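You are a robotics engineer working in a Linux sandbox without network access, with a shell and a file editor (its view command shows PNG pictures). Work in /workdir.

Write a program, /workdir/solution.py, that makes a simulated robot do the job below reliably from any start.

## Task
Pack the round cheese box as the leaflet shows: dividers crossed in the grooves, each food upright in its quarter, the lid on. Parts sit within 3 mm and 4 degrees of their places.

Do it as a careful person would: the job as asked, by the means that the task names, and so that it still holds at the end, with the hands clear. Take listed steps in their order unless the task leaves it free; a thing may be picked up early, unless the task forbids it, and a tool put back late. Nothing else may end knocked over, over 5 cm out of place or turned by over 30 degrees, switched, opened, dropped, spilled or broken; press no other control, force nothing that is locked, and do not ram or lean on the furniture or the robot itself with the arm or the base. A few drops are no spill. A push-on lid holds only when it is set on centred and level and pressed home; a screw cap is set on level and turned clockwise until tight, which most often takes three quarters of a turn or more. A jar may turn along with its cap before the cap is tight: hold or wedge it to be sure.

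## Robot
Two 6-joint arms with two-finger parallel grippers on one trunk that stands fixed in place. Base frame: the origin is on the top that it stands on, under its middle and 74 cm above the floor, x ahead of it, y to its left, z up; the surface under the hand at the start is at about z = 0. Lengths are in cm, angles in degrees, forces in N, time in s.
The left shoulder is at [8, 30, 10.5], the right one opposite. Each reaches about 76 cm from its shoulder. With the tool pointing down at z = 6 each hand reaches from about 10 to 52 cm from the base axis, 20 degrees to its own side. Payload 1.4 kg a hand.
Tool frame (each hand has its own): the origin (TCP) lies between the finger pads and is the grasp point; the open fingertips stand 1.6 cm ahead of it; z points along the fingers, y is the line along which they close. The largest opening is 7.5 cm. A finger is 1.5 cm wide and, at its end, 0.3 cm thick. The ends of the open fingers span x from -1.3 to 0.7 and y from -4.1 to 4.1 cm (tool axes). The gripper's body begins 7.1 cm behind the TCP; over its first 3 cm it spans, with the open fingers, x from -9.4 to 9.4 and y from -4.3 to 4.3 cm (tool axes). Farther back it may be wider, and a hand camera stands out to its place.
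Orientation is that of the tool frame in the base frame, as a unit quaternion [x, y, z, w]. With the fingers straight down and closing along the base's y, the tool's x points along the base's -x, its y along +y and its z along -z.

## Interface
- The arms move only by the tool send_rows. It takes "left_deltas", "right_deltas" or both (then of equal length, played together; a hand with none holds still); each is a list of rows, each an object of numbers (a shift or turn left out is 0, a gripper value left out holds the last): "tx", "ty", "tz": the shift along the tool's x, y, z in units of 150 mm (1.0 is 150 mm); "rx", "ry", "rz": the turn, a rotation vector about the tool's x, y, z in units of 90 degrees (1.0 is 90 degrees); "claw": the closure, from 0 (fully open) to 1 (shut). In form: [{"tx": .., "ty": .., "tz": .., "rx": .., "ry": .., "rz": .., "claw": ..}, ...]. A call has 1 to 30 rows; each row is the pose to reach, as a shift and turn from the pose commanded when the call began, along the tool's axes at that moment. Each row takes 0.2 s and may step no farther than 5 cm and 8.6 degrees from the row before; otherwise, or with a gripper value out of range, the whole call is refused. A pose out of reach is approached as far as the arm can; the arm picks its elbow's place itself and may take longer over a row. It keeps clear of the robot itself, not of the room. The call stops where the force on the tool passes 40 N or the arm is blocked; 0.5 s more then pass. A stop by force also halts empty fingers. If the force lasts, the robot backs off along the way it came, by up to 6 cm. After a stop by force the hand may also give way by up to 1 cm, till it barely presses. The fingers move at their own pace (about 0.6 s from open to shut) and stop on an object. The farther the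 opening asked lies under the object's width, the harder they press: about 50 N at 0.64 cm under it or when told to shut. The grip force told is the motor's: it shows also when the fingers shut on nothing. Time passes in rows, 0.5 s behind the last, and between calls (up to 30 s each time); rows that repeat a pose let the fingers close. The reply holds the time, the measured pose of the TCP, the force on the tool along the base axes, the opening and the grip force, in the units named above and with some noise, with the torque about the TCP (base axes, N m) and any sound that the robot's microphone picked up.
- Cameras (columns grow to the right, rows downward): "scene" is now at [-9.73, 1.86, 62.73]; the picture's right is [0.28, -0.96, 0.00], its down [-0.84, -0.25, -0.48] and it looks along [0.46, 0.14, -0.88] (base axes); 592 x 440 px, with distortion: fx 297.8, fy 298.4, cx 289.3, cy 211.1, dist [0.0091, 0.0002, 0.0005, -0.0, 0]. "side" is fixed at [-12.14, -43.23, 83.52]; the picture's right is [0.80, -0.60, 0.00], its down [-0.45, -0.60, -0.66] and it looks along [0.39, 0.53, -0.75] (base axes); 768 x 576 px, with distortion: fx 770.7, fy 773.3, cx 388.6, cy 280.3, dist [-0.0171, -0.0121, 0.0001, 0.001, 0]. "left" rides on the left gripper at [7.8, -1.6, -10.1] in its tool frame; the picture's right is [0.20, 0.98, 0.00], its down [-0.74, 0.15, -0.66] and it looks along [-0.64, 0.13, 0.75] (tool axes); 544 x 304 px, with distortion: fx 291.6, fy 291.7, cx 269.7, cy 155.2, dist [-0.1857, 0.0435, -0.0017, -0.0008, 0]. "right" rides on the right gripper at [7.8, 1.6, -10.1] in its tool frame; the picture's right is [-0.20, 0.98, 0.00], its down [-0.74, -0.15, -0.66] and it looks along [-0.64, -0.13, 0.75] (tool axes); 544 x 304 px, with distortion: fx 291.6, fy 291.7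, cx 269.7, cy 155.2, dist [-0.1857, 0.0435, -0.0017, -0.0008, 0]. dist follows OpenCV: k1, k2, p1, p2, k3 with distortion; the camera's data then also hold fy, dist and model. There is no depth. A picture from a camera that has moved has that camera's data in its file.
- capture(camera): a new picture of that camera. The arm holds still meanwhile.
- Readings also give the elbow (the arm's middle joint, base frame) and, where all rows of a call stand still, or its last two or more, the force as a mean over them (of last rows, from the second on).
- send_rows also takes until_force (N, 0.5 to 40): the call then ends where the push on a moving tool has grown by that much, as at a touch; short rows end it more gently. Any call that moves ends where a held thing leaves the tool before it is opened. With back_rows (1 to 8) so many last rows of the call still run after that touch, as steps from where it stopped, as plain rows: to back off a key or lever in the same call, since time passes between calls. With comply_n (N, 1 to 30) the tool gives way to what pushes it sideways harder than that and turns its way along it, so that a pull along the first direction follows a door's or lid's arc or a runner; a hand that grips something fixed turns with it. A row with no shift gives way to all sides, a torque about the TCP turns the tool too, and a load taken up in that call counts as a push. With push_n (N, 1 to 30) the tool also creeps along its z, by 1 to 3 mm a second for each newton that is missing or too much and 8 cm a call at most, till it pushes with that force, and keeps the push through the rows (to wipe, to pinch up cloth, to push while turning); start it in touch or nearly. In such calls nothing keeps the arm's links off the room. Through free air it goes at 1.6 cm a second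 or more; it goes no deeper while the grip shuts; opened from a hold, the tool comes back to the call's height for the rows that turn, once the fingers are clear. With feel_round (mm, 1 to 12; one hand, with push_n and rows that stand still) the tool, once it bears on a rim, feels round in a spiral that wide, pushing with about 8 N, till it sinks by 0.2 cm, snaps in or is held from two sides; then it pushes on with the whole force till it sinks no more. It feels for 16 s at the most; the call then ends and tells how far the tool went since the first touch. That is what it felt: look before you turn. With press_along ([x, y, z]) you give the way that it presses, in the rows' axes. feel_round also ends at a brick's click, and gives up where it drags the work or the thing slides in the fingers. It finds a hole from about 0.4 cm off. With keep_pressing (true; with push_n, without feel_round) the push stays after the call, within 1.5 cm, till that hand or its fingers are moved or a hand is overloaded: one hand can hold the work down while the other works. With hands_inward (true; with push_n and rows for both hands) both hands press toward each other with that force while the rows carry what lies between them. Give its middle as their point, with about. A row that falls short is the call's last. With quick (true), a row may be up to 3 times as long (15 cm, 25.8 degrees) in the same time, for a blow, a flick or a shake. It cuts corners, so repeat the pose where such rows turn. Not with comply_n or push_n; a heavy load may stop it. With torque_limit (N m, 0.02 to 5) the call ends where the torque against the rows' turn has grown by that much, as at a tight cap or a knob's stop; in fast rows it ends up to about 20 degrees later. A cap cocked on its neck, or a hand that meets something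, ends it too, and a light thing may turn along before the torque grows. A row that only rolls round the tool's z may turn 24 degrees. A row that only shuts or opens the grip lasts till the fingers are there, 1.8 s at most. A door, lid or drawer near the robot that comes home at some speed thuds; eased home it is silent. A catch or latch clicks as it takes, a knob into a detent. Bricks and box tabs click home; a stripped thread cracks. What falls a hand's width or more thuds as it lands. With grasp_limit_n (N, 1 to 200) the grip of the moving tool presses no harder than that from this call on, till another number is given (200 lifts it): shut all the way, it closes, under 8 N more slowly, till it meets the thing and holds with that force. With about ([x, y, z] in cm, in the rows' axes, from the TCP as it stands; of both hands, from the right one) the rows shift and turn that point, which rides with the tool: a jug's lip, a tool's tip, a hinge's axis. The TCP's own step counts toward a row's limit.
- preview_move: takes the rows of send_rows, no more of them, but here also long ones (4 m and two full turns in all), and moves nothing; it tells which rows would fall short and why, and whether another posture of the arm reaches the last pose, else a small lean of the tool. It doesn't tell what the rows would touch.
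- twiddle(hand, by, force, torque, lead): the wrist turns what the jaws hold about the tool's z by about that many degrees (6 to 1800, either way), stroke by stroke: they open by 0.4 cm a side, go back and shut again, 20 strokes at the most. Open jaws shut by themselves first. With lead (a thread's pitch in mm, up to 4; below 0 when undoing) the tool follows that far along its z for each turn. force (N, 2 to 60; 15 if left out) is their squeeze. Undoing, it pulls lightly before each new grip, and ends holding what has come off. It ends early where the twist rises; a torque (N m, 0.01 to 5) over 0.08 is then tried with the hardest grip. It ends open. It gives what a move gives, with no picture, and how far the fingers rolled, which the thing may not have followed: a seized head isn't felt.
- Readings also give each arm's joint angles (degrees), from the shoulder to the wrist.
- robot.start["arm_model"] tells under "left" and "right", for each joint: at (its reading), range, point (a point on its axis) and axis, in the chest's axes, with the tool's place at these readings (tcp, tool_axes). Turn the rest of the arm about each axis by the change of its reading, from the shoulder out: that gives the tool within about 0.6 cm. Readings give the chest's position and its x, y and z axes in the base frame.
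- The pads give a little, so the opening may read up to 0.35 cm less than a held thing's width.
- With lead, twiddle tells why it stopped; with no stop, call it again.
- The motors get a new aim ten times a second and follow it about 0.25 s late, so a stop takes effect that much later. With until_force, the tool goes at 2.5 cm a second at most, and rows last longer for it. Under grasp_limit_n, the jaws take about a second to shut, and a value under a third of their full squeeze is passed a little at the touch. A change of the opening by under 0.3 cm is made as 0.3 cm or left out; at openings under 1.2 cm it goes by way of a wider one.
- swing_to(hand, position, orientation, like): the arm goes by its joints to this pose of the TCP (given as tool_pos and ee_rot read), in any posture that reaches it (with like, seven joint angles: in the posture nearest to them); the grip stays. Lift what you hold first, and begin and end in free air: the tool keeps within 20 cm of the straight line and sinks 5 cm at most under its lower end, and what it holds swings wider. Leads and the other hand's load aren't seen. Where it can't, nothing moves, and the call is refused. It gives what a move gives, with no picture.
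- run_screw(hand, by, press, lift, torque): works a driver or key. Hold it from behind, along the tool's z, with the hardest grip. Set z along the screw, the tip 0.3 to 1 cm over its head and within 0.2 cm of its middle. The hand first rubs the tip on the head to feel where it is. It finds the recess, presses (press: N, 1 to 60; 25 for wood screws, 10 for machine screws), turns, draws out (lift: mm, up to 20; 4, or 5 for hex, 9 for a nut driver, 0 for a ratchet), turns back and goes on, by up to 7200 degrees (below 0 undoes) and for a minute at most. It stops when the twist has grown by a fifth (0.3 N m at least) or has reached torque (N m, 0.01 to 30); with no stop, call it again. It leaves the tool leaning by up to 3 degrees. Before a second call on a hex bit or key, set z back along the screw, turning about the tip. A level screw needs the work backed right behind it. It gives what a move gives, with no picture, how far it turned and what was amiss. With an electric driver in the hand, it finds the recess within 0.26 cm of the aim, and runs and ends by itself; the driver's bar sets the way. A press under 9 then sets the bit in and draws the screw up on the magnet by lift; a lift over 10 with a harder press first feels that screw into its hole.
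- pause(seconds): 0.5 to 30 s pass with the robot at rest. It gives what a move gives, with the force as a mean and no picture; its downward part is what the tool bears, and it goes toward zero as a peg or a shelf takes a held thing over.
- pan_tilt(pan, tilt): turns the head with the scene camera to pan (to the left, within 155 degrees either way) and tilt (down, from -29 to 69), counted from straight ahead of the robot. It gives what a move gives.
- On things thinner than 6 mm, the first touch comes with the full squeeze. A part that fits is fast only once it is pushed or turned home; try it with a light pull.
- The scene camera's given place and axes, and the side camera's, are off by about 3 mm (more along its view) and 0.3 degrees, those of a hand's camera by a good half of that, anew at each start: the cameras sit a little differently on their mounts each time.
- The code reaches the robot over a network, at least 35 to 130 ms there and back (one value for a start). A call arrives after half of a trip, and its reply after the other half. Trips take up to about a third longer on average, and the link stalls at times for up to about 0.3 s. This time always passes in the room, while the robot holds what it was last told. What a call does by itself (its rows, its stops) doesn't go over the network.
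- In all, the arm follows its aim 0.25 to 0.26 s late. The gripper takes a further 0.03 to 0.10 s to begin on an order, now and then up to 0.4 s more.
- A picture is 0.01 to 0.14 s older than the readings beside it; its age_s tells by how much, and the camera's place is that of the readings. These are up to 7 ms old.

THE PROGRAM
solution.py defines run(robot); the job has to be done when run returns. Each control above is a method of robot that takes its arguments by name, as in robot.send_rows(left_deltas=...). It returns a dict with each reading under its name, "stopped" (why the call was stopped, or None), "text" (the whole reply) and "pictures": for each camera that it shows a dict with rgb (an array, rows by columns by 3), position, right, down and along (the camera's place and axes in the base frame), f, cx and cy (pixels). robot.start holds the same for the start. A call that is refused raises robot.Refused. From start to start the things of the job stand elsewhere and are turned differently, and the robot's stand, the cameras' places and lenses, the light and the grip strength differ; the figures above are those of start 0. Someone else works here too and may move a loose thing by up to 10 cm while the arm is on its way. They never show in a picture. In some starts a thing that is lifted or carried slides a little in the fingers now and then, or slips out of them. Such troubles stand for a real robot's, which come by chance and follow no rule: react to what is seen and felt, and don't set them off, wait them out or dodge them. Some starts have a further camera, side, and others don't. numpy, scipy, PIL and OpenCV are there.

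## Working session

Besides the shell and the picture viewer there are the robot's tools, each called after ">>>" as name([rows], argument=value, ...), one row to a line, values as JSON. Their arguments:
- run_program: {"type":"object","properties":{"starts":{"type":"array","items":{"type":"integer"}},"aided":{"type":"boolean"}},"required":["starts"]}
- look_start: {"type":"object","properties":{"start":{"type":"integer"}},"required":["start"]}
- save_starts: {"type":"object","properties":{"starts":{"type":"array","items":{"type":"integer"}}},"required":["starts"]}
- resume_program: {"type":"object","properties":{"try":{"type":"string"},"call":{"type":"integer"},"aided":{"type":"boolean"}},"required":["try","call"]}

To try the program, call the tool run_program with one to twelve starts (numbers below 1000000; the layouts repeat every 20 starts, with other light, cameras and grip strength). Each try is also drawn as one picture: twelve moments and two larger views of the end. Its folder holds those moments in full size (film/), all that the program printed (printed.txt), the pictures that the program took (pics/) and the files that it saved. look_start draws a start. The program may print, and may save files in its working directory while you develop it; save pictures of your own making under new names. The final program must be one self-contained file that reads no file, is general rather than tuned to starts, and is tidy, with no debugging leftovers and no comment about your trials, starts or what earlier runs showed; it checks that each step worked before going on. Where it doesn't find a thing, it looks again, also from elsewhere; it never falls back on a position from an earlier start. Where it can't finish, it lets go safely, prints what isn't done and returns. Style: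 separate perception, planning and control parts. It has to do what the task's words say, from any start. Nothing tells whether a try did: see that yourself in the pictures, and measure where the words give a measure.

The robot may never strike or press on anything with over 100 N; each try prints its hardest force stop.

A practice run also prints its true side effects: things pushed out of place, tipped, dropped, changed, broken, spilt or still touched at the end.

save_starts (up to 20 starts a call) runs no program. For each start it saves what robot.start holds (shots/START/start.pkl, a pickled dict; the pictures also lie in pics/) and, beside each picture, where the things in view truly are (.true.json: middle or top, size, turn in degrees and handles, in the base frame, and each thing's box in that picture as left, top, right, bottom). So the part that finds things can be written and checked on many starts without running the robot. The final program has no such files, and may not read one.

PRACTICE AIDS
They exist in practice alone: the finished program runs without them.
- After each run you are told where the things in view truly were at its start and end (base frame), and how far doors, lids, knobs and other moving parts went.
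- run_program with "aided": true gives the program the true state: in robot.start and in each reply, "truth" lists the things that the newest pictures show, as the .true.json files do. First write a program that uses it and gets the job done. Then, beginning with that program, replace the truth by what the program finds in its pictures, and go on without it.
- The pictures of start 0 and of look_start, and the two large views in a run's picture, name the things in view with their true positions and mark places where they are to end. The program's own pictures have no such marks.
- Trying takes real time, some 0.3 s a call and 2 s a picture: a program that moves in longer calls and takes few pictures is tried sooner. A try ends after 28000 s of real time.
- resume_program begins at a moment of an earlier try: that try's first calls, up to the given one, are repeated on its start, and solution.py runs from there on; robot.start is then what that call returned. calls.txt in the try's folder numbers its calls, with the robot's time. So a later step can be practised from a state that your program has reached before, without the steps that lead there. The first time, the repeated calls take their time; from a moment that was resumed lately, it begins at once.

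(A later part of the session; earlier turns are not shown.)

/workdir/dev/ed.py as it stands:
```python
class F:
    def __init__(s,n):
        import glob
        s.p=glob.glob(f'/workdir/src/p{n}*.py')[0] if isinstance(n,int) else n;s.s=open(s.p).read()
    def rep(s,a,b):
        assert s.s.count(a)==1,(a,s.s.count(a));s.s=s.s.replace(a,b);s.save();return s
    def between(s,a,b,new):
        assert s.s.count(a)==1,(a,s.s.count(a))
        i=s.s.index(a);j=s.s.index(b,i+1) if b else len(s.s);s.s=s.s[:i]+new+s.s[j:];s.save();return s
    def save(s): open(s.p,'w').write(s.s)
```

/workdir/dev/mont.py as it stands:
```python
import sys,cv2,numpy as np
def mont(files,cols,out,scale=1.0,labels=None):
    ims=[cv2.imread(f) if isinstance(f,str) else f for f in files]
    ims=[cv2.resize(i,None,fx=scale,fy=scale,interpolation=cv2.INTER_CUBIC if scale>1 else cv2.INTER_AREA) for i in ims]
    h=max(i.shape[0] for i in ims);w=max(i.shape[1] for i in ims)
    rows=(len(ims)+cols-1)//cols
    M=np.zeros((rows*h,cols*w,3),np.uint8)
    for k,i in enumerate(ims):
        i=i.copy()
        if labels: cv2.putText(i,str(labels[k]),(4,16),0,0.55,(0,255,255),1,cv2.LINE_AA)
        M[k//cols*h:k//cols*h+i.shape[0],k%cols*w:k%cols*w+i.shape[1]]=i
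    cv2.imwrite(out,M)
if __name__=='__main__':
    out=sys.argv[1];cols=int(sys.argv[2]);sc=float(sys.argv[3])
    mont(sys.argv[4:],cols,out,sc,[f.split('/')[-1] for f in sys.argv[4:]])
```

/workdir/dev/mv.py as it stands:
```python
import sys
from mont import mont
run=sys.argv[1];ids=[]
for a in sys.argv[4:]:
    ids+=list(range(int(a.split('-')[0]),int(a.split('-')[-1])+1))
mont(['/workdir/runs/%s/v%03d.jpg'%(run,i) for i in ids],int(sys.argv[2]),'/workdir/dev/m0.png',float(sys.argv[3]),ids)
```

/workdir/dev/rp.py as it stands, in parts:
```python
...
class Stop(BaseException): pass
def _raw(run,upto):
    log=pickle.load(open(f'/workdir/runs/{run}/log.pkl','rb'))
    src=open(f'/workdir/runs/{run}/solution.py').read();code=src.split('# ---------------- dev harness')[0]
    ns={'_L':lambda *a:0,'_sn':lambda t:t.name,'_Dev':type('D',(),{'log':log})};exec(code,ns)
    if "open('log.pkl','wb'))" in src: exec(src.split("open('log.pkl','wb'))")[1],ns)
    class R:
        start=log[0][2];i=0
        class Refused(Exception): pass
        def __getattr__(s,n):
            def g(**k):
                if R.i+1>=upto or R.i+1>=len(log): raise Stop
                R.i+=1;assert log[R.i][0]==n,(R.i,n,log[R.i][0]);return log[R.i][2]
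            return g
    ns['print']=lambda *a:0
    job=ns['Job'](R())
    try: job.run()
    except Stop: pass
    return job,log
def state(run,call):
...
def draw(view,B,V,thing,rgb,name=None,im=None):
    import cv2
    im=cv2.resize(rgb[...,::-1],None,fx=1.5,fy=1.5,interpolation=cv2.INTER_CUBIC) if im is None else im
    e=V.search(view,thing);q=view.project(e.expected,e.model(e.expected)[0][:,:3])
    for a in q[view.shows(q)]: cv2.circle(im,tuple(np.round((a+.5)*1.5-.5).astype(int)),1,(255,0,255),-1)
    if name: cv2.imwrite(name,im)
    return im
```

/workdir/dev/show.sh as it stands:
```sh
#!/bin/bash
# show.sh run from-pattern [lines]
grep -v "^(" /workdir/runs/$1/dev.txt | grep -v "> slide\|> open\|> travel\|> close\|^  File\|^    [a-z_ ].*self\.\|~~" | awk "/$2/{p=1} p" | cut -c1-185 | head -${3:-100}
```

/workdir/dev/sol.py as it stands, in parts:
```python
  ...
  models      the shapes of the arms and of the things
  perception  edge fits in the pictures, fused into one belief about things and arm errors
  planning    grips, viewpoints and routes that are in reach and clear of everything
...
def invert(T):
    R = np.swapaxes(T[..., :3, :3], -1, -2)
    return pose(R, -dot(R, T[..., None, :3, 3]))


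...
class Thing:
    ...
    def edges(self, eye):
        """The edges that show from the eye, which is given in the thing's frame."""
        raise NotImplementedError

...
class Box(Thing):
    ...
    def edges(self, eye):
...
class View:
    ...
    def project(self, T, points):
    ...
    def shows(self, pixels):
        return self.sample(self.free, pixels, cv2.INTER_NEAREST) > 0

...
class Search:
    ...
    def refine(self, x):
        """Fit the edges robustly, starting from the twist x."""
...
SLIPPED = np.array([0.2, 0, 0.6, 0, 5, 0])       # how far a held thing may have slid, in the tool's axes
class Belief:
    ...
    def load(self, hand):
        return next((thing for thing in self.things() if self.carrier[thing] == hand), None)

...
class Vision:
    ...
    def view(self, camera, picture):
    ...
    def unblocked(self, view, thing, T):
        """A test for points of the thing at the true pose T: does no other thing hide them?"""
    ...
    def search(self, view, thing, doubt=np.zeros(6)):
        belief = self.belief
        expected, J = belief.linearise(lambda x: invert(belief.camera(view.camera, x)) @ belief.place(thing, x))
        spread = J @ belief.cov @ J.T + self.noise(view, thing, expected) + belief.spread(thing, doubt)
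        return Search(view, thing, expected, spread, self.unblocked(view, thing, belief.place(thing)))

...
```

View /workdir/runs/017_start108/film.png

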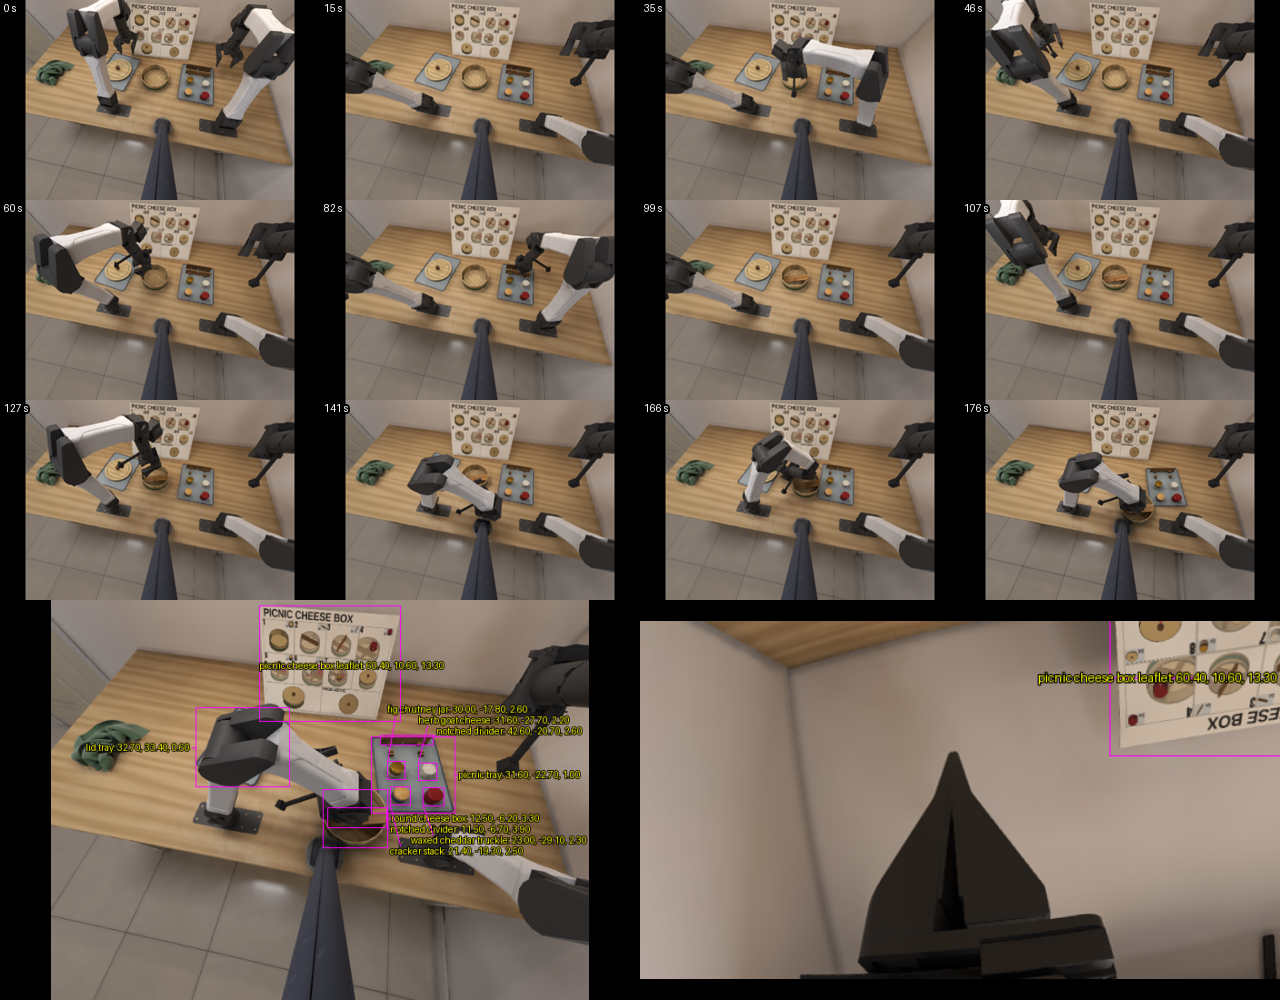

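```bash
cd /workdir/dev; grep -h "out of reach" ../runs/017_start108/dev.txt | sed 's/.*\["left/left/' | sed -n '1p;10p' | cut -c1-400; ./show.sh 017_start104 SABOTAGE 400 | grep -v "#[0-9]* t\|PIC" | head -70
```

```text
left hand out of reach, approached as far as the arm can: row 18 (row 18: the arm would meet the robot's body; short by 0.6 cm and 4.0 degrees)"]
   SETBACK the left hand was stopped: out of reach
     SABOTAGE A 1 14 22 [32.99 7.67 10.06]
     SETBACK the held thing left the tool (sabotage)
> work
 > withdraw
 > survey
    obs A ok n89 q0.89 c0.82 off [0.00 0.12 0.09] [2.9 1.4 0.7] est [9.57 6.91 2.55] tilt89.3 yaw-37.2 err [0.37 -1.71 2.06] tilt84
    obs A ok n89 q0.89 c0.82 off [0.00 0.12 0.09] [2.9 1.4 0.7] est [9.57 6.91 2.55] tilt89.3 yaw-37.2 err [0.37 -1.71 2.06] tilt84
    LOCATE A [33.47 6.24 2.55][-0.71 0.70 0.01] est [9.57 6.91 2.55] tilt89.3 yaw-37.2 err [0.37 -1.71 2.06] tilt84
 > pack A
  > pick A
   > examine A
      obs A ok n66 q0.95 c0.85 off [-0.04 -0.01 -0.02] [0.2 0.4 0.2] est [9.26 8.73 0.22] tilt84.8 yaw-36.0 err [0.05 0.13 -0.27] tilt84
      obs A ok n66 q0.95 c0.85 off [-0.04 -0.01 -0.02] [0.2 0.4 0.2] est [9.26 8.73 0.22] tilt84.8 yaw-36.0 err [0.05 0.13 -0.27] tilt84
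      LOCATE A [35.29 6.33 0.22][-0.73 0.68 0.09] est [9.26 8.73 0.22] tilt84.8 yaw-36.0 err [0.05 0.13 -0.27] tilt84
      obs A ok n72 q0.72 c0.80 off [-0.02 0.03 -0.03] [0.4 0.2 -0.3] est [9.25 8.72 0.25] tilt85.1 yaw-35.8 err [0.04 0.12 -0.24] tilt84
   > take A right [1.83 1.33 2.20]y170.0 p-0.0 r90.0  7.51782412166383
      obs A ok n75 q0.97 c0.83 off [0.06 0.00 0.12] [0.1 0.2 -0.1] est [9.23 8.65 0.29] tilt85.1 yaw-35.5 err [0.02 0.05 -0.20] tilt84
      obs lid FAIL n89 q0.59 c0.19 off [-0.00 0.02 -0.05] [-0.1 0.1 -0.0] est [-25.05 -2.59 2.41] tilt0.1 err [0.04 -0.08 0.01] tilt0
      obs A ok n88 q0.94 c0.83 off [0.20 -0.01 0.04] [0.1 -0.3 0.0] est [9.25 8.65 0.28] tilt85.4 yaw-35.5 err [0.04 0.05 -0.22] tilt84
    > settle [34.14 4.84 2.97]y46.6 p9.9 r4.7 0.15000000000000002
      settled [0.04 0.00 0.00] [0.1 0.0 -0.0]
    > settle [34.06 4.92 1.60]y46.6 p9.9 r4.7 0.13
      settled [0.04 -0.01 0.15] [-0.1 0.0 -0.0]
    obs A ok n64 q0.97 c0.85 off [0.06 0.07 0.05] [1.3 0.0 0.0] est [9.40 8.62 7.65] tilt86.8 yaw-35.7 err [0.07 0.11 0.05] tilt88
  > pass_on A
     obs lid FAIL n105 q0.51 c0.18 off [0.43 0.28 0.01] [-0.0 0.0 -0.5] est [-25.04 -2.58 2.40] tilt0.1 err [0.04 -0.09 0.01] tilt0
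     obs A ok n64 q1.00 c0.70 off [0.01 0.02 0.05] [0.1 0.0 -0.0] est [13.60 6.08 12.54] tilt64.5 yaw-53.7 err [0.42 0.21 0.14] tilt66
   > take A left [3.86 0.00 3.89]y0.0 p5.0 r0.0  7
      obs A ok n75 q0.90 c0.73 off [0.04 0.25 0.13] [-1.0 -0.2 0.4] est [13.52 6.00 12.51] tilt65.5 yaw126.6 err [0.25 0.12 0.11] tilt66
      obs A ok n75 q0.76 c0.76 off [0.11 0.12 0.09] [-0.1 0.0 0.3] est [13.44 5.93 12.55] tilt65.5 yaw126.6 err [0.17 0.05 0.15] tilt66
    > settle [30.86 7.59 16.81]y34.8 p33.8 r-63.7 0.25
      settled [0.04 -0.09 -0.06] [-0.1 -0.0 0.2]
    > settle [33.78 5.21 15.24]y34.7 p33.7 r-63.6 0.13
      settled [-0.01 0.06 -0.10] [-0.4 0.2 0.2]
   > back_off
    obs A out of view
  > place_divider A [0.00 0.00 0.00]y180.0 p0.0 r180.0
   > carry A [27.78 16.59 0.49]y83.0 p0.0 r180.0 box
     ROUTE short 0.00 cpu 0.6
      obs box ok n218 q0.93 c0.91 off [-0.12 -0.04 0.03] [-0.0 -0.2 0.2] est [27.78 16.59 2.79] tilt0.0 yaw-97.0 TRUE [27.4 16.6 2.8] yaw-97.0
      obs A out of view
     obs box ok n259 q0.73 c0.83 off [-0.06 -0.09 -0.03] [-0.0 -0.1 -0.6] est [27.78 16.60 2.79] tilt0.0 yaw-97.1 TRUE [27.4 16.6 2.8] yaw-97.0
   > line_up A [0.00 0.00 0.00]y180.0 p0.0 r180.0
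      obs box ok n204 q0.91 c0.90 off [-0.01 -0.02 0.00] [-0.0 -0.1 0.2] est [27.78 16.60 2.79] tilt0.0 yaw-97.1 TRUE [27.4 16.6 2.8] yaw-97.0
      obs A out of view
      obs box ok n258 q0.65 c0.80 off [-0.11 -0.07 -0.11] [-0.1 -0.1 -0.4] est [27.78 16.61 2.79] tilt0.0 yaw-97.1 TRUE [27.4 16.6 2.8] yaw-97.0
      obs A ok n100 q0.93 c0.80 off [-0.01 0.15 -0.24] [0.0 -0.4 0.1] est [-0.06 0.01 7.63] tilt0.2 yaw0.2 err [0.04 0.02 0.03] tilt1
    > settle [27.28 12.63 9.10]y-97.1 p5.2 r0.0 0.07
      settled [-0.01 -0.01 0.06] [-0.1 -0.1 -0.1]
     obs box ok n197 q0.89 c0.90 off [0.06 0.02 -0.00] [-0.0 -0.1 0.0] est [27.78 16.61 2.79] tilt0.0 yaw-97.1 TRUE [27.4 16.6 2.8] yaw-97.0
     obs A out of view
   > push [27.28 12.63 4.31]y-97.1 p5.2 r0.0 5
     obs box ok n212 q0.88 c0.87 off [0.02 0.03 0.01] [-0.0 -0.1 0.2] est [27.78 16.61 2.79] tilt0.0 yaw-97.1 TRUE [27.4 16.6 2.8] yaw-97.0
     obs A out of view
   > let_go A box
   > confirm left A
      obs box ok n324 q0.83 c0.88 off [-0.12 -0.01 -0.02] [0.2 0.2 -0.0] est [27.78 16.61 2.79] tilt0.0 yaw-97.0 TRUE [27.4 16.6 2.8] yaw-97.0
      obs A ok n69 q0.91 c0.75 off [0.05 0.11 -0.25] [2.2 0.0 0.1] est [0.01 -0.02 2.52] tilt0.4 yaw0.1 err [0.11 -0.01 -0.18] tilt0
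 PACKED A [0.02 -0.18 0.40] est [0.01 -0.02 2.52] tilt0.4 yaw0.1 err [0.11 -0.01 -0.18] tilt0
 > pack B
  > pick B
   > take B left [-3.52 0.00 3.61]y0.0 p35.0 r0.0  4.825707060971043
      obs B ok n116 q0.65 c0.93 off [0.05 -0.09 -0.00] [-0.0 -0.0 -0.0] est [27.47 14.73 2.58] tilt0.0 yaw4.3 err [0.08 -0.05 -0.01] tilt180
      obs B ok n125 q0.66 c0.88 off [-0.40 0.02 0.02] [-0.0 -0.1 0.0] est [27.46 14.73 2.58] tilt0.0 yaw4.3 err [0.07 -0.05 -0.02] tilt180
    > settle [39.19 -8.94 6.98]y-92.8 p35.0 r0.1 0.25
      settled [-0.11 -0.01 -0.05] [0.1 0.1 0.1]
    > settle [39.19 -8.94 3.98]y-92.8 p35.0 r0.1 0.13
      settled [0.05 0.00 0.03] [-0.1 -0.1 -0.0]
    obs B out of view
  > place_divider B [0.00 0.00 0.00]y180.0 p0.0 r180.0
```

```bash
cd /workdir/dev; for s in 109 110; do ./show.sh 017_start$s SABOTAGE 600 | grep "SABOT\|LOCATE\|take\|PACKED\|SETBACK\|pass_on\|pull_free\|ROUTE" | head -22; echo; done;  ./show.sh 017_start113 SABOTAGE 900 | grep "SABOT\|LOCATE\|take\|PACKED\|SETBACK\|pass_on\|pull_free\|ROUTE" | head -40
```

```text
   SABOTAGE A 0 3 8 [40.07 -18.69 4.23]
   SETBACK the held thing left the tool (sabotage)
 PACKED A [0.01 -0.14 0.41] est [-0.00 -0.01 2.56] tilt0.4 yaw-0.1 err [0.00 -0.01 -0.14] tilt0
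   > take B right [-3.52 0.00 3.61]y0.0 p35.0 r0.0  4.82289242965756
   SABOTAGE B 0 4 8 [44.49 -19.35 5.39]
   SETBACK the held thing left the tool (sabotage)
   SETBACK the divider with its notch down did not go into its grooves
   SETBACK the divider with its notch down did not go into its grooves
   SETBACK the divider with its notch down did not go into its grooves
   SETBACK the divider with its notch down did not go into its grooves
   SETBACK the divider with its notch down did not go into its grooves

     SABOTAGE A 1 9 21 [39.33 -5.96 10.06]
     SETBACK the held thing left the tool (sabotage)
    LOCATE A [40.37 -6.07 2.28][0.05 -0.02 1.00] est [19.61 2.64 2.29] tilt3.1 yaw-9.3 err [0.38 0.79 -1.11] tilt9
      LOCATE A [39.55 -6.06 3.37][0.03 0.16 0.99] est [19.30 1.89 3.38] tilt9.4 yaw-16.9 err [0.06 0.06 -0.02] tilt9
   > take A left [-3.01 0.00 3.85]y0.0 p15.0 r0.0  5.693537770002985
 PACKED A [0.01 -0.16 0.31] est [0.01 -0.01 2.54] tilt0.3 yaw0.0 err [0.01 -0.01 -0.16] tilt0
   > take B right [-3.75 0.00 3.80]y0.0 p20.0 r0.0  4.834049231344378
    SABOTAGE B 2 2 6 [30.51 11.16 7.27]
    SETBACK the held thing left the tool (sabotage)
    LOCATE B False False
    LOCATE B [54.29 53.24 5.88][0.96 -0.10 -0.24] est [-30.07 37.98 5.88] tilt104.1 yaw-27.8 err [-30.11 37.89 3.18] tilt180
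      LOCATE B [58.26 50.19 7.53][-0.31 -0.95 -0.02] est [-25.75 40.51 7.53] tilt91.0 yaw49.9 err [-25.78 40.42 4.83] tilt180
    SETBACK the divider with its notch down is not where it seemed to be
    LOCATE B [35.33 9.44 6.16][-0.19 -0.58 0.79] est [3.40 3.89 6.16] tilt38.0 yaw2.7 err [3.36 3.80 3.46] tilt180
      LOCATE B [30.08 11.00 2.76][-0.00 0.00 1.00] est [-0.04 -0.35 2.77] tilt0.3 yaw-89.8 err [-0.08 -0.44 0.07] tilt180
   > take B left [2.92 0.00 3.88]y0.0 p10.0 r0.0  4.384954475096822
   SETBACK the divider with its notch down did not go into its grooves
   SETBACK the divider with its notch down did not go into its grooves
   SETBACK the divider with its notch down did not go into its grooves
   SETBACK the divider with its notch down did not go into its grooves

   SABOTAGE A 0 4 7 [29.29 -7.25 6.18]
   SETBACK the held thing left the tool (sabotage)
   ROUTE short 0.00 cpu 0.6
    LOCATE A [30.52 -7.55 0.94][-0.94 0.23 0.24] est [28.71 5.41 0.91] tilt76.2 yaw-19.6 err [0.44 1.09 -1.66] tilt0
      LOCATE A [29.53 -7.27 2.59][-0.00 0.00 1.00] est [28.31 4.37 2.59] tilt0.3 yaw-20.1 err [0.04 0.09 -0.00] tilt0
   > take A left [2.05 0.00 3.80]y0.0 p20.0 r0.0  4.813386839221983
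     ROUTE short 0.00 cpu 0.5
 PACKED A [0.01 0.04 0.05] est [0.00 0.00 2.74] tilt0.0 yaw0.0 err [-0.11 -0.09 0.04] tilt0
   > take B left [-3.75 0.00 3.80]y0.0 p20.0 r0.0  4.840260422087096
   SABOTAGE B 0 5 7 [33.71 -8.29 7.36]
   SETBACK the held thing left the tool (sabotage)
   ROUTE short 0.00 cpu 0.5
    LOCATE B [36.14 -9.00 2.17][0.04 -0.07 1.00] est [30.69 10.76 2.17] tilt4.7 yaw-17.6 err [0.99 2.40 -5.22] tilt179
      LOCATE B [37.62 -9.19 0.77][0.90 -0.24 -0.36] est [31.03 12.23 0.78] tilt111.0 yaw159.6 err [1.34 3.87 -6.62] tilt179
   > take B right [-3.34 -0.00 0.51]y-0.0 p-5.0 r180.0  12
     SETBACK the right hand was stopped: stopped in row 8 (right hand): the force on the tool passed its limit at 41 N (the readings are from after the stop); the commanded pose is now 
    LOCATE jar [20.27 2.63 2.54][0.00 -0.00 1.00] est [17.50 -3.82 2.55] tilt0.0 err [0.00 0.06 -0.06] tilt0
    LOCATE goat [30.43 -9.20 2.15][0.00 0.00 1.00] est [30.28 5.08 2.16] tilt0.0 err [0.03 0.10 -0.04] tilt0
   > take B right [-3.28 -0.00 0.05]y-0.0 p-25.0 r180.0  12
    SETBACK the fingers did not get hold of the divider with its notch down
    LOCATE B [41.45 -8.72 2.27][-0.01 0.01 1.00] est [30.96 16.09 2.28] tilt0.9 yaw-16.7 err [1.27 7.75 -5.12] tilt179
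    LOCATE goat [35.71 -7.37 2.15][0.00 0.00 1.00] est [29.03 10.51 2.16] tilt0.0 err [0.03 0.09 -0.04] tilt0
    LOCATE crackers [19.24 1.80 2.10][0.04 0.03 1.00] est [18.23 -4.92 2.12] tilt3.1 err [0.04 0.05 -0.39] tilt0
    LOCATE cheddar [16.97 -8.14 1.93][0.87 -0.48 -0.10] est [27.88 -8.17 1.94] tilt95.9 err [0.09 0.19 -0.36] tilt0
      LOCATE B [42.60 -8.95 0.57][-0.96 0.18 0.20] est [31.28 17.24 0.59] tilt78.6 yaw-16.2 err [1.58 8.91 -6.82] tilt179
   > take B right [-1.96 0.97 2.06]y19.8 p-2.7 r-97.5  7.363520835414353
   SETBACK the right hand was stopped: stopped in row 5 (right hand): the held thing left the tool; the commanded pose is now the measured one
    LOCATE B [39.56 -8.83 2.63][-0.48 0.27 0.83] est [30.81 14.22 2.66] tilt33.8 yaw-22.8 err [1.12 5.88 -4.76] tilt179
      LOCATE B [42.25 -8.95 0.60][-0.96 0.19 0.18] est [31.19 16.89 0.64] tilt79.5 yaw-16.7 err [1.50 8.55 -6.78] tilt179
   > take B right [-1.96 0.97 2.06]y19.8 p-2.7 r-97.5  7.180996277817722
    SETBACK the fingers did not get hold of the divider with its notch down
    LOCATE B [40.75 -8.77 3.16][-0.07 0.12 0.99] est [30.79 15.39 3.20] tilt7.9 yaw-21.0 err [1.11 7.02 -4.22] tilt179
      LOCATE B [41.46 -8.87 2.47][-0.15 0.06 0.99] est [30.97 16.09 2.53] tilt9.4 yaw-17.5 err [1.29 7.73 -4.90] tilt179
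   > take B right [2.79 -0.00 0.55]y-0.0 p-15.0 r180.0  5.114400365466683
  > pass_on B
   SETBACK the divider with its notch down can't be brought to its place
  > pass_on B
   SETBACK the divider with its notch down can't be brought to its place
  > pass_on B
   SETBACK the divider with its notch down can't be brought to its place
```

```bash
cd /workdir/dev; ./show.sh 017_start104 "place_divider B" 75 | cut -c1-170; ./show.sh 017_start109 "SABOTAGE B" 62 | grep -v "#[0-9]* t" | cut -c1-170
```

```text
  > place_divider B [0.00 0.00 0.00]y180.0 p0.0 r180.0
   > carry B [27.78 16.61 0.49]y172.9 p-0.0 r180.0 box
     #104 t234 l 8 rows   rd [35.53 -2.06 13.32]y-72.1 p29.3 r-3.0 F [-0 2 -1] w 0.34 33.6  
     SABOTAGE B 1 7 21 [36.69 -5.53 12.02]
      #105 t235 l 2 rows  0.8533333333333333 rd [35.51 -2.00 13.36]y-72.2 p29.5 r-2.9 F [0 -1 0] w 1.15 0.0  
     #106 t236 l 1 rows   rd [35.51 -2.00 13.36]y-72.2 p29.5 r-2.9 F [1 -1 1] w 1.15 0.2  
     #107 t237 l 4 rows  1.0 rd [35.53 -1.98 13.53]y-72.2 p29.5 r-2.9 F [-2 2 -1] w 0.0 0.1  
     SETBACK the held thing left the tool (sabotage)
> work
 > withdraw
 > survey
   #108 t243 l 25 rows   rd [39.96 53.72 14.29]y22.9 p23.5 r-3.6 F [-4 -3 -3] w 0.0 0.1  
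   #109 t248 l 24 rows   rd [-5.82 67.80 14.75]y106.3 p19.4 r-1.5 F [-1 1 2] w 0.0 0.0  
  PIC 36 scene #110
    obs B ok n142 q0.77 c0.84 off [-0.20 -0.06 -0.08] [-3.1 0.9 -2.9] est [20.63 11.05 3.51] tilt5.8 yaw26.7 err [0.07 -0.35 0.41] tilt176
    obs B ok n142 q0.77 c0.84 off [-0.20 -0.06 -0.08] [-3.1 0.9 -2.9] est [20.63 11.05 3.51] tilt5.8 yaw26.7 err [0.07 -0.35 0.41] tilt176
    LOCATE B [36.23 -5.25 3.50][-0.00 -0.10 0.99] est [20.63 11.05 3.51] tilt5.8 yaw26.7 err [0.07 -0.35 0.41] tilt176
 > pack B
  > pick B
   > examine B
    PIC 37 scene #111
     #112 t256 r 18 rows  0.0 rd [31.98 -2.72 13.91]y-24.2 p13.3 r1.0 F [-2 -1 -1] w 7.5 0.0  
    PIC 38 right #113
     #114 t263 r 29 rows  0.0 rd [36.08 -12.48 15.21]y96.0 p12.8 r-1.0 F [1 2 1] w 7.5 0.0  
    PIC 39 right #115
     #116 t265 r 8 rows  0.0 rd [33.23 -10.85 15.75]y71.2 p9.0 r-2.1 F [1 0 0] w 7.5 0.1  
    PIC 40 right #117
      obs jar FAIL n73 q0.84 c0.23 off [0.05 0.05 0.11] [0.2 -0.2 0.0] est [23.41 2.38 2.56] tilt0.0 err [0.03 0.01 -0.04] tilt0
     #118 t269 r 15 rows  0.0 rd [29.44 -5.61 15.66]y11.1 p14.2 r-1.0 F [0 -0 -0] w 7.5 0.1  
    PIC 41 right #119
      obs B ok n138 q0.92 c0.84 off [0.01 -0.14 -0.01] [-2.4 1.4 -0.1] est [20.66 11.40 3.04] tilt3.5 yaw25.3 err [0.09 0.01 -0.05] tilt176
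      obs B ok n138 q0.92 c0.84 off [0.01 -0.14 -0.01] [-2.4 1.4 -0.1] est [20.66 11.40 3.04] tilt3.5 yaw25.3 err [0.09 0.01 -0.05] tilt176
      LOCATE B [36.60 -5.30 3.03][0.00 -0.06 1.00] est [20.66 11.40 3.04] tilt3.5 yaw25.3 err [0.09 0.01 -0.05] tilt176
     #120 t276 r 13 rows  0.0 rd [31.83 -11.25 12.30]y55.6 p25.3 r-1.2 F [1 2 0] w 7.5 0.1  
    PIC 42 right #121
      obs B ok n96 q0.92 c0.86 off [0.00 -0.00 0.02] [0.1 0.0 -0.1] est [20.66 11.40 3.07] tilt3.6 yaw25.3 err [0.09 0.01 -0.04] tilt176
    #122 t281 r 16 rows   rd [30.19 -30.23 30.40]y-5.7 p51.0 r2.1 F [0 1 -0] w 7.5 0.1  
   > take B left [-3.28 0.00 3.75]y0.0 p25.0 r0.0  4.3301896947062515
     #123 t286 l 25 rows  0.0 rd [43.74 47.60 11.76]y11.0 p20.2 r-1.3 F [-3 -2 -2] w 7.5 0.1  
     #124 t292 l 24 rows  0.0 rd [35.16 -2.09 8.75]y-74.3 p21.8 r-0.7 F [-1 1 -2] w 7.5 0.1  
    PIC 43 left #125
      obs B ok n122 q0.81 c0.88 off [-0.04 -0.03 -0.03] [-0.0 -0.0 0.0] est [20.66 11.38 3.06] tilt3.6 yaw25.3 err [0.10 -0.00 -0.04] tilt176
     #126 t294 l 2 rows  0.6799999999999999 rd [35.32 -2.04 7.77]y-73.4 p22.0 r-0.8 F [-5 5 -3] w 2.7 0.1  
    PIC 44 left #127
      obs B ok n126 q0.83 c0.89 off [0.02 0.05 -0.03] [-0.1 0.0 0.1] est [20.66 11.40 3.05] tilt3.6 yaw25.3 err [0.09 0.01 -0.05] tilt176
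    > settle [35.50 -2.32 8.10]y-72.2 p21.6 r1.2 0.25
      settled [-0.06 0.05 -0.08] [0.2 -0.1 -0.1]
     #128 t296 l 8 rows   rd [35.52 -2.21 4.78]y-73.6 p22.3 r-0.5 F [0 -0 1] w 2.4 0.0  
    > settle [35.56 -2.30 4.78]y-72.2 p21.6 r1.2 0.13
      #129 t297 l 2 rows   rd [35.40 -2.09 4.63]y-73.9 p21.9 r-0.5 F [1 -1 -0] w 2.4 0.0  
      settled [-0.04 -0.03 0.13] [0.1 -0.1 0.2]
     #130 t299 l 7 rows {'grasp_limit_n': 40} 1.0 rd [35.36 -2.06 4.52]y-74.2 p21.6 r-0.6 F [-0 0 1] w 0.34 32.9  
     #131 t300 l 1 rows   rd [35.36 -2.06 4.52]y-74.2 p21.6 r-0.6 F [0 -1 0] w 0.34 33.1  
   #132 t302 l 9 rows   rd [35.35 -1.99 11.04]y-74.1 p21.1 r-0.8 F [-0 1 -2] w 0.33 31.6  
  PIC 45 left #133
    obs B out of view
  > place_divider B [0.00 0.00 0.00]y180.0 p0.0 r180.0
   > carry B [27.79 16.59 0.49]y173.0 p-0.0 r180.0 box
     #134 t306 l 17 rows   rd [25.51 15.80 11.34]y-8.1 p26.7 r-3.7 F [0 -3 2] w 0.33 31.2  
    PIC 46 left #135
      obs box FAIL n209 q0.14 c0.84 off [-0.26 -1.11 -0.09] [-0.2 0.1 0.7] est [27.79 16.59 2.79] tilt0.0 yaw-97.0 TRUE [25.9 20.1 2.8] yaw-88.0
      obs box ok n201 q0.87 c0.66 off [-3.54 -1.91 0.05] [-0.0 0.1 9.4] est [26.33 20.28 2.79] tilt0.0 yaw-87.6 TRUE [25.9 20.1 2.8] yaw-88.0
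      obs B out of view
   PIC 47 scene #136
     obs box ok n261 q0.78 c0.72 off [0.04 -0.12 -0.01] [-0.1 -0.1 -0.2] est [26.28 20.10 2.79] tilt0.0 yaw-87.8 TRUE [25.9 20.1 2.8] yaw-88.0
   > line_up B [0.00 0.00 0.00]y180.0 p0.0 r180.0
     #137 t309 l 6 rows   rd [23.70 19.49 9.37]y0.9 p25.4 r-2.1 F [-0 -2 4] w 0.32 30.8  
    PIC 48 left #138
      obs box ok n211 q0.78 c0.84 off [-2.14 -0.44 0.06] [-0.0 0.0 6.7] est [25.77 22.17 2.79] tilt0.0 yaw-81.2 TRUE [25.3 22.1 2.8] yaw-81.0
      obs B out of view
    PIC 49 scene #139
      obs box ok n220 q0.75 c0.75 off [0.06 -0.15 0.00] [-0.0 -0.0 0.9] est [25.74 22.12 2.79] tilt0.0 yaw-81.2 TRUE [25.3 22.1 2.8] yaw-81.0
      obs B ok n34 q0.91 c0.94 off [0.29 -0.15 -0.56] [0.0 -2.6 0.2] est [3.13 1.11 8.42] tilt3.6 yaw83.3 err [-0.08 -0.61 1.12] tilt173
    > settle [22.57 21.61 9.04]y8.9 p24.7 r0.1 0.07
      #140 t312 l 5 rows   rd [23.20 21.13 9.34]y7.5 p24.9 r-2.3 F [0 -2 5] w 0.32 30.9  
   SABOTAGE B 0 4 8 [44.49 -19.35 5.39]
   SETBACK the held thing left the tool (sabotage)
> work
 > withdraw
 > pack B
  PIC 21 right #66
    obs B out of view
  > place_divider B [0.00 0.00 0.00]y180.0 p0.0 r180.0
   > carry B [31.84 11.64 0.49]y170.7 p0.0 r179.9 box
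    PIC 22 right #68
      obs box ok n219 q0.55 c0.87 off [-2.22 -1.90 -0.10] [-0.5 0.5 2.6] est [30.58 13.79 2.79] tilt0.1 yaw-96.8 TRUE [29.9 14.5 2.8] yaw-91.0
      obs A FAIL n27 q0.32 c0.80 off [-0.00 -0.02 -0.02] [0.1 -0.1 0.0] est [-0.02 0.02 2.51] tilt0.3 yaw-0.2 err [-0.01 0.02 -0.19] tilt0
      obs B out of view
   PIC 23 scene #69
     obs box ok n185 q0.85 c0.76 off [-0.11 -0.48 0.31] [-0.0 -0.1 3.3] est [30.22 14.33 2.78] tilt0.1 yaw-96.9 TRUE [29.9 14.5 2.8] yaw-91.0
     obs A FAIL n58 q0.43 c0.76 off [-0.02 0.05 0.07] [-0.0 -0.1 0.2] est [-0.02 0.01 2.51] tilt0.3 yaw-0.2 err [-0.01 0.02 -0.19] tilt0
   > line_up B [0.00 0.00 0.00]y180.0 p0.0 r180.0
    PIC 24 right #71
      obs box ok n242 q0.86 c0.72 off [-0.17 -0.40 0.16] [-0.3 0.0 5.8] est [29.92 14.51 2.78] tilt0.1 yaw-91.3 TRUE [29.9 14.5 2.8] yaw-91.0
      obs B out of view
    PIC 25 scene #72
      obs box ok n129 q0.74 c0.73 off [-0.30 -0.03 0.01] [-0.1 -0.1 0.0] est [30.05 14.50 2.79] tilt0.1 yaw-91.4 TRUE [29.9 14.5 2.8] yaw-91.0
      obs B ok n18 q0.94 cnan off [0.72 -0.08 -0.52] [0.0 -2.2 0.3] est [0.32 0.82 8.56] tilt2.1 yaw83.7 err [-0.03 -0.68 1.46] tilt174
    > settle [26.50 14.55 9.03]y-1.5 p35.0 r0.2 0.07
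      settled [-0.13 0.10 -0.07] [-0.3 0.3 -0.1]
   PIC 26 right #81
     obs box ok n230 q0.84 c0.73 off [0.12 0.21 0.11] [0.1 -0.2 -0.2] est [30.08 14.46 2.79] tilt0.1 yaw-91.4 TRUE [29.9 14.5 2.8] yaw-91.0
     obs B out of view
   > push [26.53 14.56 4.22]y-1.5 p35.1 r0.2 5
   PIC 27 right #83
     obs box ok n230 q0.77 c0.74 off [0.01 0.03 -0.15] [-0.1 -0.2 -0.5] est [30.08 14.47 2.79] tilt0.1 yaw-91.4 TRUE [30.0 14.5 2.8] yaw-91.0
     obs B out of view
   > line_up B [0.00 0.00 0.00]y180.0 p0.0 r180.0
    PIC 28 right #85
      obs box ok n238 q0.86 c0.76 off [-0.04 0.08 0.17] [0.1 -0.0 0.0] est [30.09 14.49 2.79] tilt0.1 yaw-91.4 TRUE [30.0 14.5 2.8] yaw-91.0
      obs B out of view
    PIC 29 scene #86
      obs box ok n108 q0.71 c0.75 off [-0.16 0.05 0.06] [-0.1 -0.1 -0.0] est [30.11 14.50 2.79] tilt0.1 yaw-91.4 TRUE [30.0 14.5 2.8] yaw-91.0
      obs B ok n23 q0.91 cnan off [0.76 -0.14 -0.45] [-0.0 -3.4 0.4] est [0.19 0.08 7.13] tilt0.3 yaw89.9 err [0.02 -0.92 0.32] tilt161
    > settle [26.52 14.57 9.01]y-1.6 p35.0 r0.2 0.07
      settled [-0.03 0.01 -0.09] [-0.2 0.2 -0.2]
   PIC 30 right #90
     obs box ok n230 q0.84 c0.76 off [-0.04 -0.07 0.05] [0.0 -0.1 0.0] est [30.10 14.48 2.79] tilt0.1 yaw-91.4 TRUE [30.0 14.5 2.8] yaw-91.0
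```

```bash
cd /workdir/runs; for r in 012 015 017; do echo $r $(cat $r*/dev.txt | grep -c "obs [AB] out of view") $(cat $r*/dev.txt | grep -c "obs [AB] ok") $(ls -d $r* | wc -l); done; ls; cd ../dev; ./show.sh 015_start64 "> pack A" 120 | grep -v "#[0-9]* t\|settle" | cut -c1-170 | head -60; python mv.py 017_start104 3 0.6 45-50
```

```text
012 28 212 12
015 56 158 6
017 311 322 6
002_start0
003_start11
004_start1
004_start14
004_start3
005_start3
006_start12
007_start12
008_start12
009_start12
010_start12
011_start21
011_start25
011_start32
012_start40
012_start42
012_start43
012_start44
012_start46
012_start47
012_start48
012_start49
012_start50
012_start51
012_start53
012_start54
013_start40
013_start43
013_start47
013_start53
014_start60
014_start63
014_start67
015_start61
015_start62
015_start64
015_start65
015_start66
015_start67
016_start102
016_start104
016_start105
016_start108
016_start109
016_start110
016_start113
016_start115
017_start102
017_start104
017_start108
017_start109
017_start110
017_start113
 > pack A
  > pick A
   > take A right [-3.28 0.00 3.75]y0.0 p25.0 r0.0  4.792837064767963
    PIC 9 right #25
      obs lid FAIL n130 q0.33 c0.56 off [-0.01 0.04 -0.15] [-0.1 -0.1 -0.0] est [-25.01 -7.96 2.43] tilt0.1 err [0.09 -0.08 0.01] tilt0
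      obs A ok n117 q0.93 c0.47 off [-0.05 0.00 -0.01] [0.1 -0.0 -0.1] est [27.79 5.17 2.59] tilt0.1 yaw-175.3 err [0.13 -0.03 0.01] tilt0
    PIC 10 right #27
      obs A ok n88 q0.72 c0.52 off [-0.27 0.02 -0.01] [0.0 -0.0 -0.1] est [27.81 5.17 2.60] tilt0.1 yaw-175.3 err [0.15 -0.02 0.01] tilt0
  PIC 11 right #32
    obs lid FAIL n164 q0.44 c0.55 off [0.01 0.09 -0.03] [-0.0 -0.0 -0.0] est [-25.01 -7.95 2.42] tilt0.1 err [0.09 -0.08 0.01] tilt0
    obs A out of view
  > place_divider A [0.00 0.00 0.00]y-0.0 p0.0 r180.0
   > carry A [33.19 16.18 0.49]y-97.3 p-0.0 r-179.9 box
    PIC 12 right #34
      obs box ok n301 q0.87 c0.93 off [-0.04 -0.24 -0.16] [-0.2 -0.1 -0.1] est [33.18 16.20 2.79] tilt0.1 yaw-97.3 TRUE [32.6 15.9 2.8] yaw-97.0
      obs A out of view
   PIC 13 scene #35
     obs box ok n262 q0.66 c0.83 off [0.18 0.10 -0.08] [0.0 -0.0 -1.8] est [33.18 16.17 2.80] tilt0.1 yaw-97.3 TRUE [32.6 15.9 2.8] yaw-97.0
   > line_up A [0.00 0.00 0.00]y-0.0 p0.0 r180.0
    PIC 14 right #37
      obs box ok n288 q0.86 c0.94 off [0.03 0.03 0.00] [-0.0 0.3 -0.0] est [33.16 16.15 2.80] tilt0.1 yaw-97.3 TRUE [32.6 15.9 2.8] yaw-97.0
      obs A out of view
    PIC 15 scene #38
      obs box ok n259 q0.69 c0.83 off [0.03 0.02 -0.13] [-0.0 -0.1 -1.1] est [33.16 16.15 2.80] tilt0.0 yaw-97.3 TRUE [32.6 15.9 2.8] yaw-97.0
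      obs A ok n95 q0.87 c0.88 off [-0.34 0.39 0.59] [-0.1 0.3 0.3] est [-0.02 0.02 7.44] tilt0.2 yaw-179.9 err [0.08 0.02 0.04] tilt0
   PIC 16 right #40
     obs box ok n285 q0.87 c0.92 off [0.02 0.01 -0.00] [-0.0 0.3 -0.0] est [33.14 16.12 2.80] tilt0.1 yaw-97.3 TRUE [32.6 15.9 2.8] yaw-97.0
     obs A out of view
   > push [32.73 12.91 4.16]y82.7 p25.1 r-0.0 5
   PIC 17 right #42
     obs box ok n276 q0.90 c0.90 off [0.05 -0.07 -0.05] [-0.1 0.2 -0.2] est [33.14 16.12 2.80] tilt0.1 yaw-97.3 TRUE [32.6 15.9 2.8] yaw-97.0
     obs A out of view
   > let_go A box
   > confirm right A
    PIC 18 right #46
      obs box ok n318 q0.87 c0.89 off [0.04 0.10 0.18] [0.2 -0.1 0.0] est [33.14 16.12 2.80] tilt0.1 yaw-97.3 TRUE [32.6 15.9 2.8] yaw-97.0
      obs A ok n69 q0.90 c0.74 off [-0.05 -0.06 0.08] [-0.4 -0.2 -0.0] est [-0.04 -0.01 2.75] tilt0.1 yaw0.0 err [0.16 0.02 0.05] tilt0
 PACKED A [0.04 0.05 0.12] est [-0.04 -0.01 2.75] tilt0.1 yaw0.0 err [0.16 0.02 0.05] tilt0
 > pack B
  > pick B
   > take B left [-3.52 0.00 3.61]y0.0 p35.0 r0.0  4.827326780772395
    PIC 19 left #51
      obs B ok n111 q0.72 c0.35 off [-0.02 -0.06 -0.01] [-0.1 -0.0 -0.2] est [27.36 9.66 2.62] tilt0.1 yaw4.6 err [0.07 0.02 -0.02] tilt180
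    PIC 20 left #53
      obs B FAIL n124 q0.68 c0.28 off [-0.32 0.04 0.01] [-0.0 -0.1 0.1] est [27.36 9.65 2.62] tilt0.1 yaw4.6 err [0.06 0.02 -0.02] tilt180
      obs B FAIL n124 q0.68 c0.28 off [-0.34 0.04 0.02] [-0.0 -0.1 0.1] est [27.36 9.65 2.62] tilt0.1 yaw4.6 err [0.06 0.02 -0.02] tilt180
    SETBACK the divider with its notch down is not where it was expected
> work
 > withdraw
 > survey
  PIC 21 scene #57
    obs B ok n142 q0.91 c0.87 off [0.05 0.14 -0.09] [-0.0 0.0 -0.1] est [27.36 9.65 2.62] tilt0.1 yaw4.6 err [0.07 0.03 -0.02] tilt180
 > pack B
  > pick B
   > take B left [-3.52 0.00 3.61]y0.0 p35.0 r0.0  4.8256486071937985
    PIC 22 left #60
      obs B ok n118 q0.64 c0.36 off [0.14 -0.03 0.01] [-0.0 0.0 -0.1] est [27.36 9.65 2.62] tilt0.1 yaw4.6 err [0.06 0.04 -0.02] tilt180
    PIC 23 left #62
      obs B FAIL n125 q0.70 c0.29 off [-0.40 0.03 0.02] [-0.0 -0.1 0.0] est [27.36 9.65 2.62] tilt0.1 yaw4.6 err [0.06 0.04 -0.02] tilt180
      obs B FAIL n125 q0.70 c0.29 off [-0.43 0.03 0.02] [0.0 -0.1 0.1] est [27.36 9.65 2.62] tilt0.1 yaw4.6 err [0.06 0.04 -0.02] tilt180
```

View /workdir/dev/m0.png

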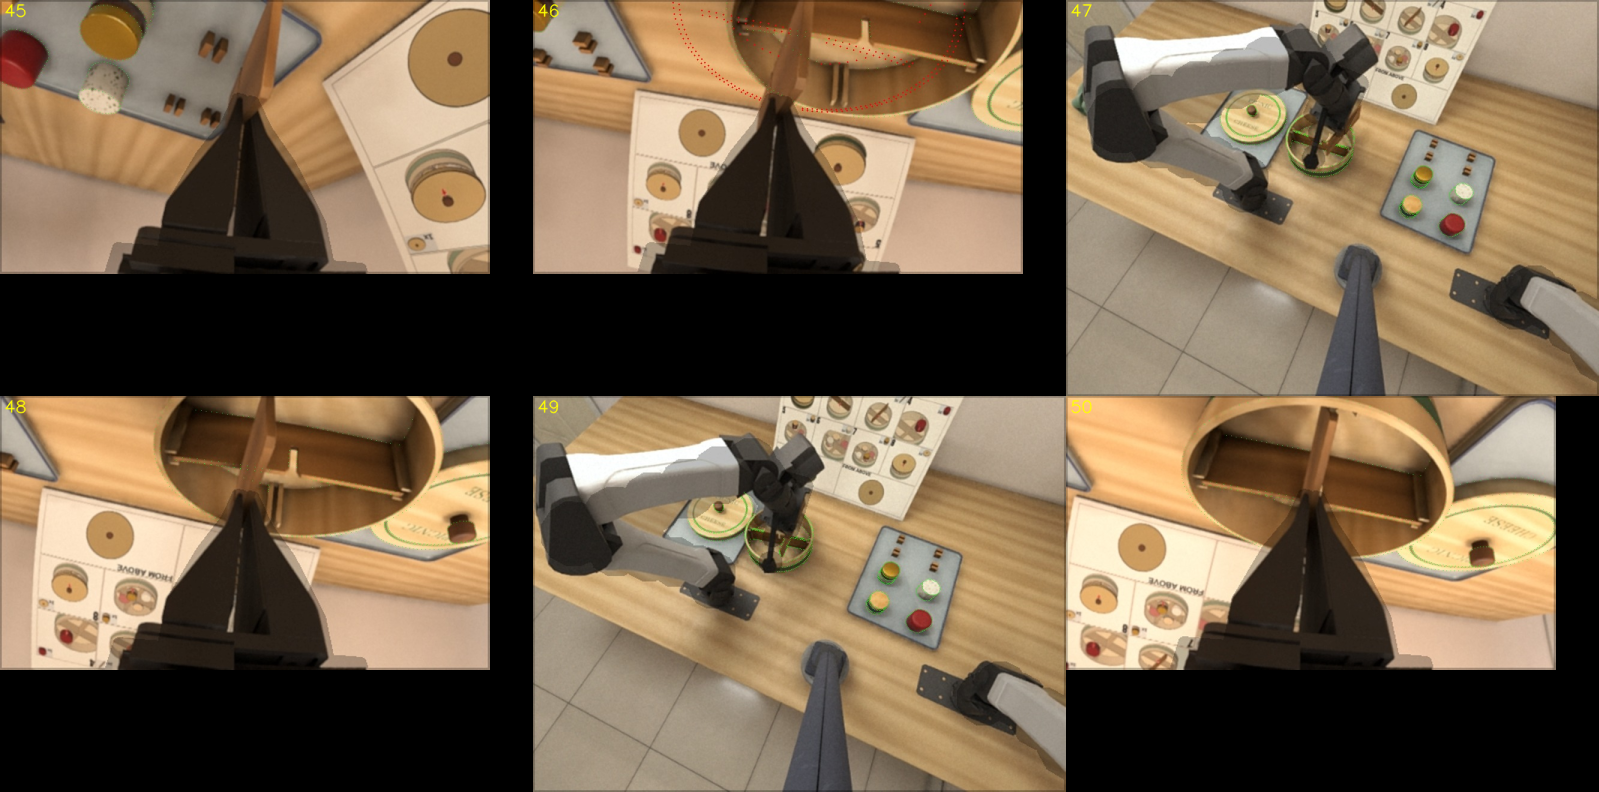

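```bash
cd /workdir/dev; python - <<'EOF'
from ed import F
F('/workdir/dev/rp.py').rep("'_sn':lambda t:t.name,","'_sn':lambda t:t.name,'_v':lambda *a:'',").rep("job=ns['Job'](R())","job=ns['_Dev'].job=ns['Job'](R())")
EOF
cat > u2.py <<'EOF'
from rp import *
from sol import *
import sys
np.set_printoptions(precision=2,suppress=True,linewidth=200)
job,o=state(sys.argv[1],int(sys.argv[2]));B,V=job.belief,job.vision;h=sys.argv[3]
p=o['pictures'][h];v=V.view(h,p);part=B.load(h)
s=V.search(v,part,SLIPPED);print(part.name,s.in_view.sum(),len(s.in_view),s.blur,invert(s.expected)[:3,3])
e=part.edges(invert(s.expected)[:3,3]);print(v.shows(v.project(s.expected,e[:,:3])).sum(), s.unblocked(e[:,:3]).sum())
print(s.refine(np.zeros(6)))
im=draw(v,B,V,part,p['rgb']);cv2.imwrite('m0.png',im)
EOF
python u2.py 017_start104 133 left; diff <(grep -A8 "def run(self, random)" ../src_v2/p2*.py) <(grep -A8 "def run(self, random)" ../src/p2*.py); grep -A22 "class Divider" ../src_v2/p1*.py | tail -16; grep -A6 "def grips" ../src_v2/p1*.py | sed -n 8,16p
```

```text
divider with its notch down 35 142 11.546678334225208 [-14.58  -1.66   9.66]
35 142
Fit(pose=array([[-0.17,  0.98, -0.13,  0.  ],
       [ 0.14,  0.16,  0.98, -4.73],
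       [ 0.98,  0.14, -0.16, 17.34],
       [ 0.  ,  0.  ,  0.  ,  1.  ]]), information=array([[  492.85, -2041.34,    -0.02,    85.41,    20.69,   286.6 ],
       [-2041.34, 19313.46,  2953.55,  -470.67,   111.63, -1710.34],
       [   -0.02,  2953.55,  1068.44,   -73.83,    97.49,  -197.06],
       [   85.41,  -470.67,   -73.83,    25.02,    -5.11,    63.58],
       [   20.69,   111.63,    97.49,    -5.11,    13.96,   -15.8 ],
       [  286.6 , -1710.34,  -197.06,    63.58,   -15.8 ,   248.63]]), pull=array([-2.61, -1.47, -3.89,  0.38,  0.22, -2.76]), edges_seen=57, edges_found=np.float64(0.8940996138150232), colour=nan)
3c3
<         if self.in_view.sum() < 16 or (self.blur > 12 and self.in_view.mean() < 0.3):
---
>         if self.in_view.sum() < 16 or self.in_view.mean() < min(0.3, self.blur / 40):
        self.seat = pose(about(Z, yaw), Box.floor * Z)

    def notch_edges(self, eye, up):
        y, (low, high) = np.sign(eye[1]) * 0.2, (2.4, 4.1) if up else (0.3, 2.0)
        return np.vstack([line_edges((x, y, low), (x, y, high), 5, X, ANY) for x in (-0.27, 0.27)])

    def edges(self, eye):
        near, top = np.sign(eye[1]) * 0.2, self.height
        rows = [self.notch_edges(eye, self.notch_up)]
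        for s in (-1, 1):
            rows += [line_edges((0.8 * s, -near, top), (7.8 * s, -near, top), 18, -near * Y, ANY),
                     line_edges((0.8 * s, near, top), (7.8 * s, near, top), 18, -near * Y, BRIGHTER)]
            if abs(eye[1]) > 1:
                rows.append(line_edges((0.8 * s, near, 0), (7.8 * s, near, 0), 18, -Z, ANY))
            end = s * self.radius * X + (-near if s * eye[0] > self.radius else near) * Y
            rows.append(line_edges(end + 0.4 * Z, end + 4.0 * Z, 12, s * X, ANY))
--
    def grips(self):
        offset, pitch = grid((-3.2, -2.6, 2.6, 3.2), np.arange(-10.0, 41, 5))
        tips = np.c_[offset, 0 * offset, 0 * offset + self.height - 2.1]
        merit = -np.abs(pitch - 18) / 60 - np.abs(offset) / 10 + 0.1 * (offset > 0)
        return tool_pose(tips, 0, pitch) @ pose(p=-FINGER[0, 0] * Z), merit


--
```

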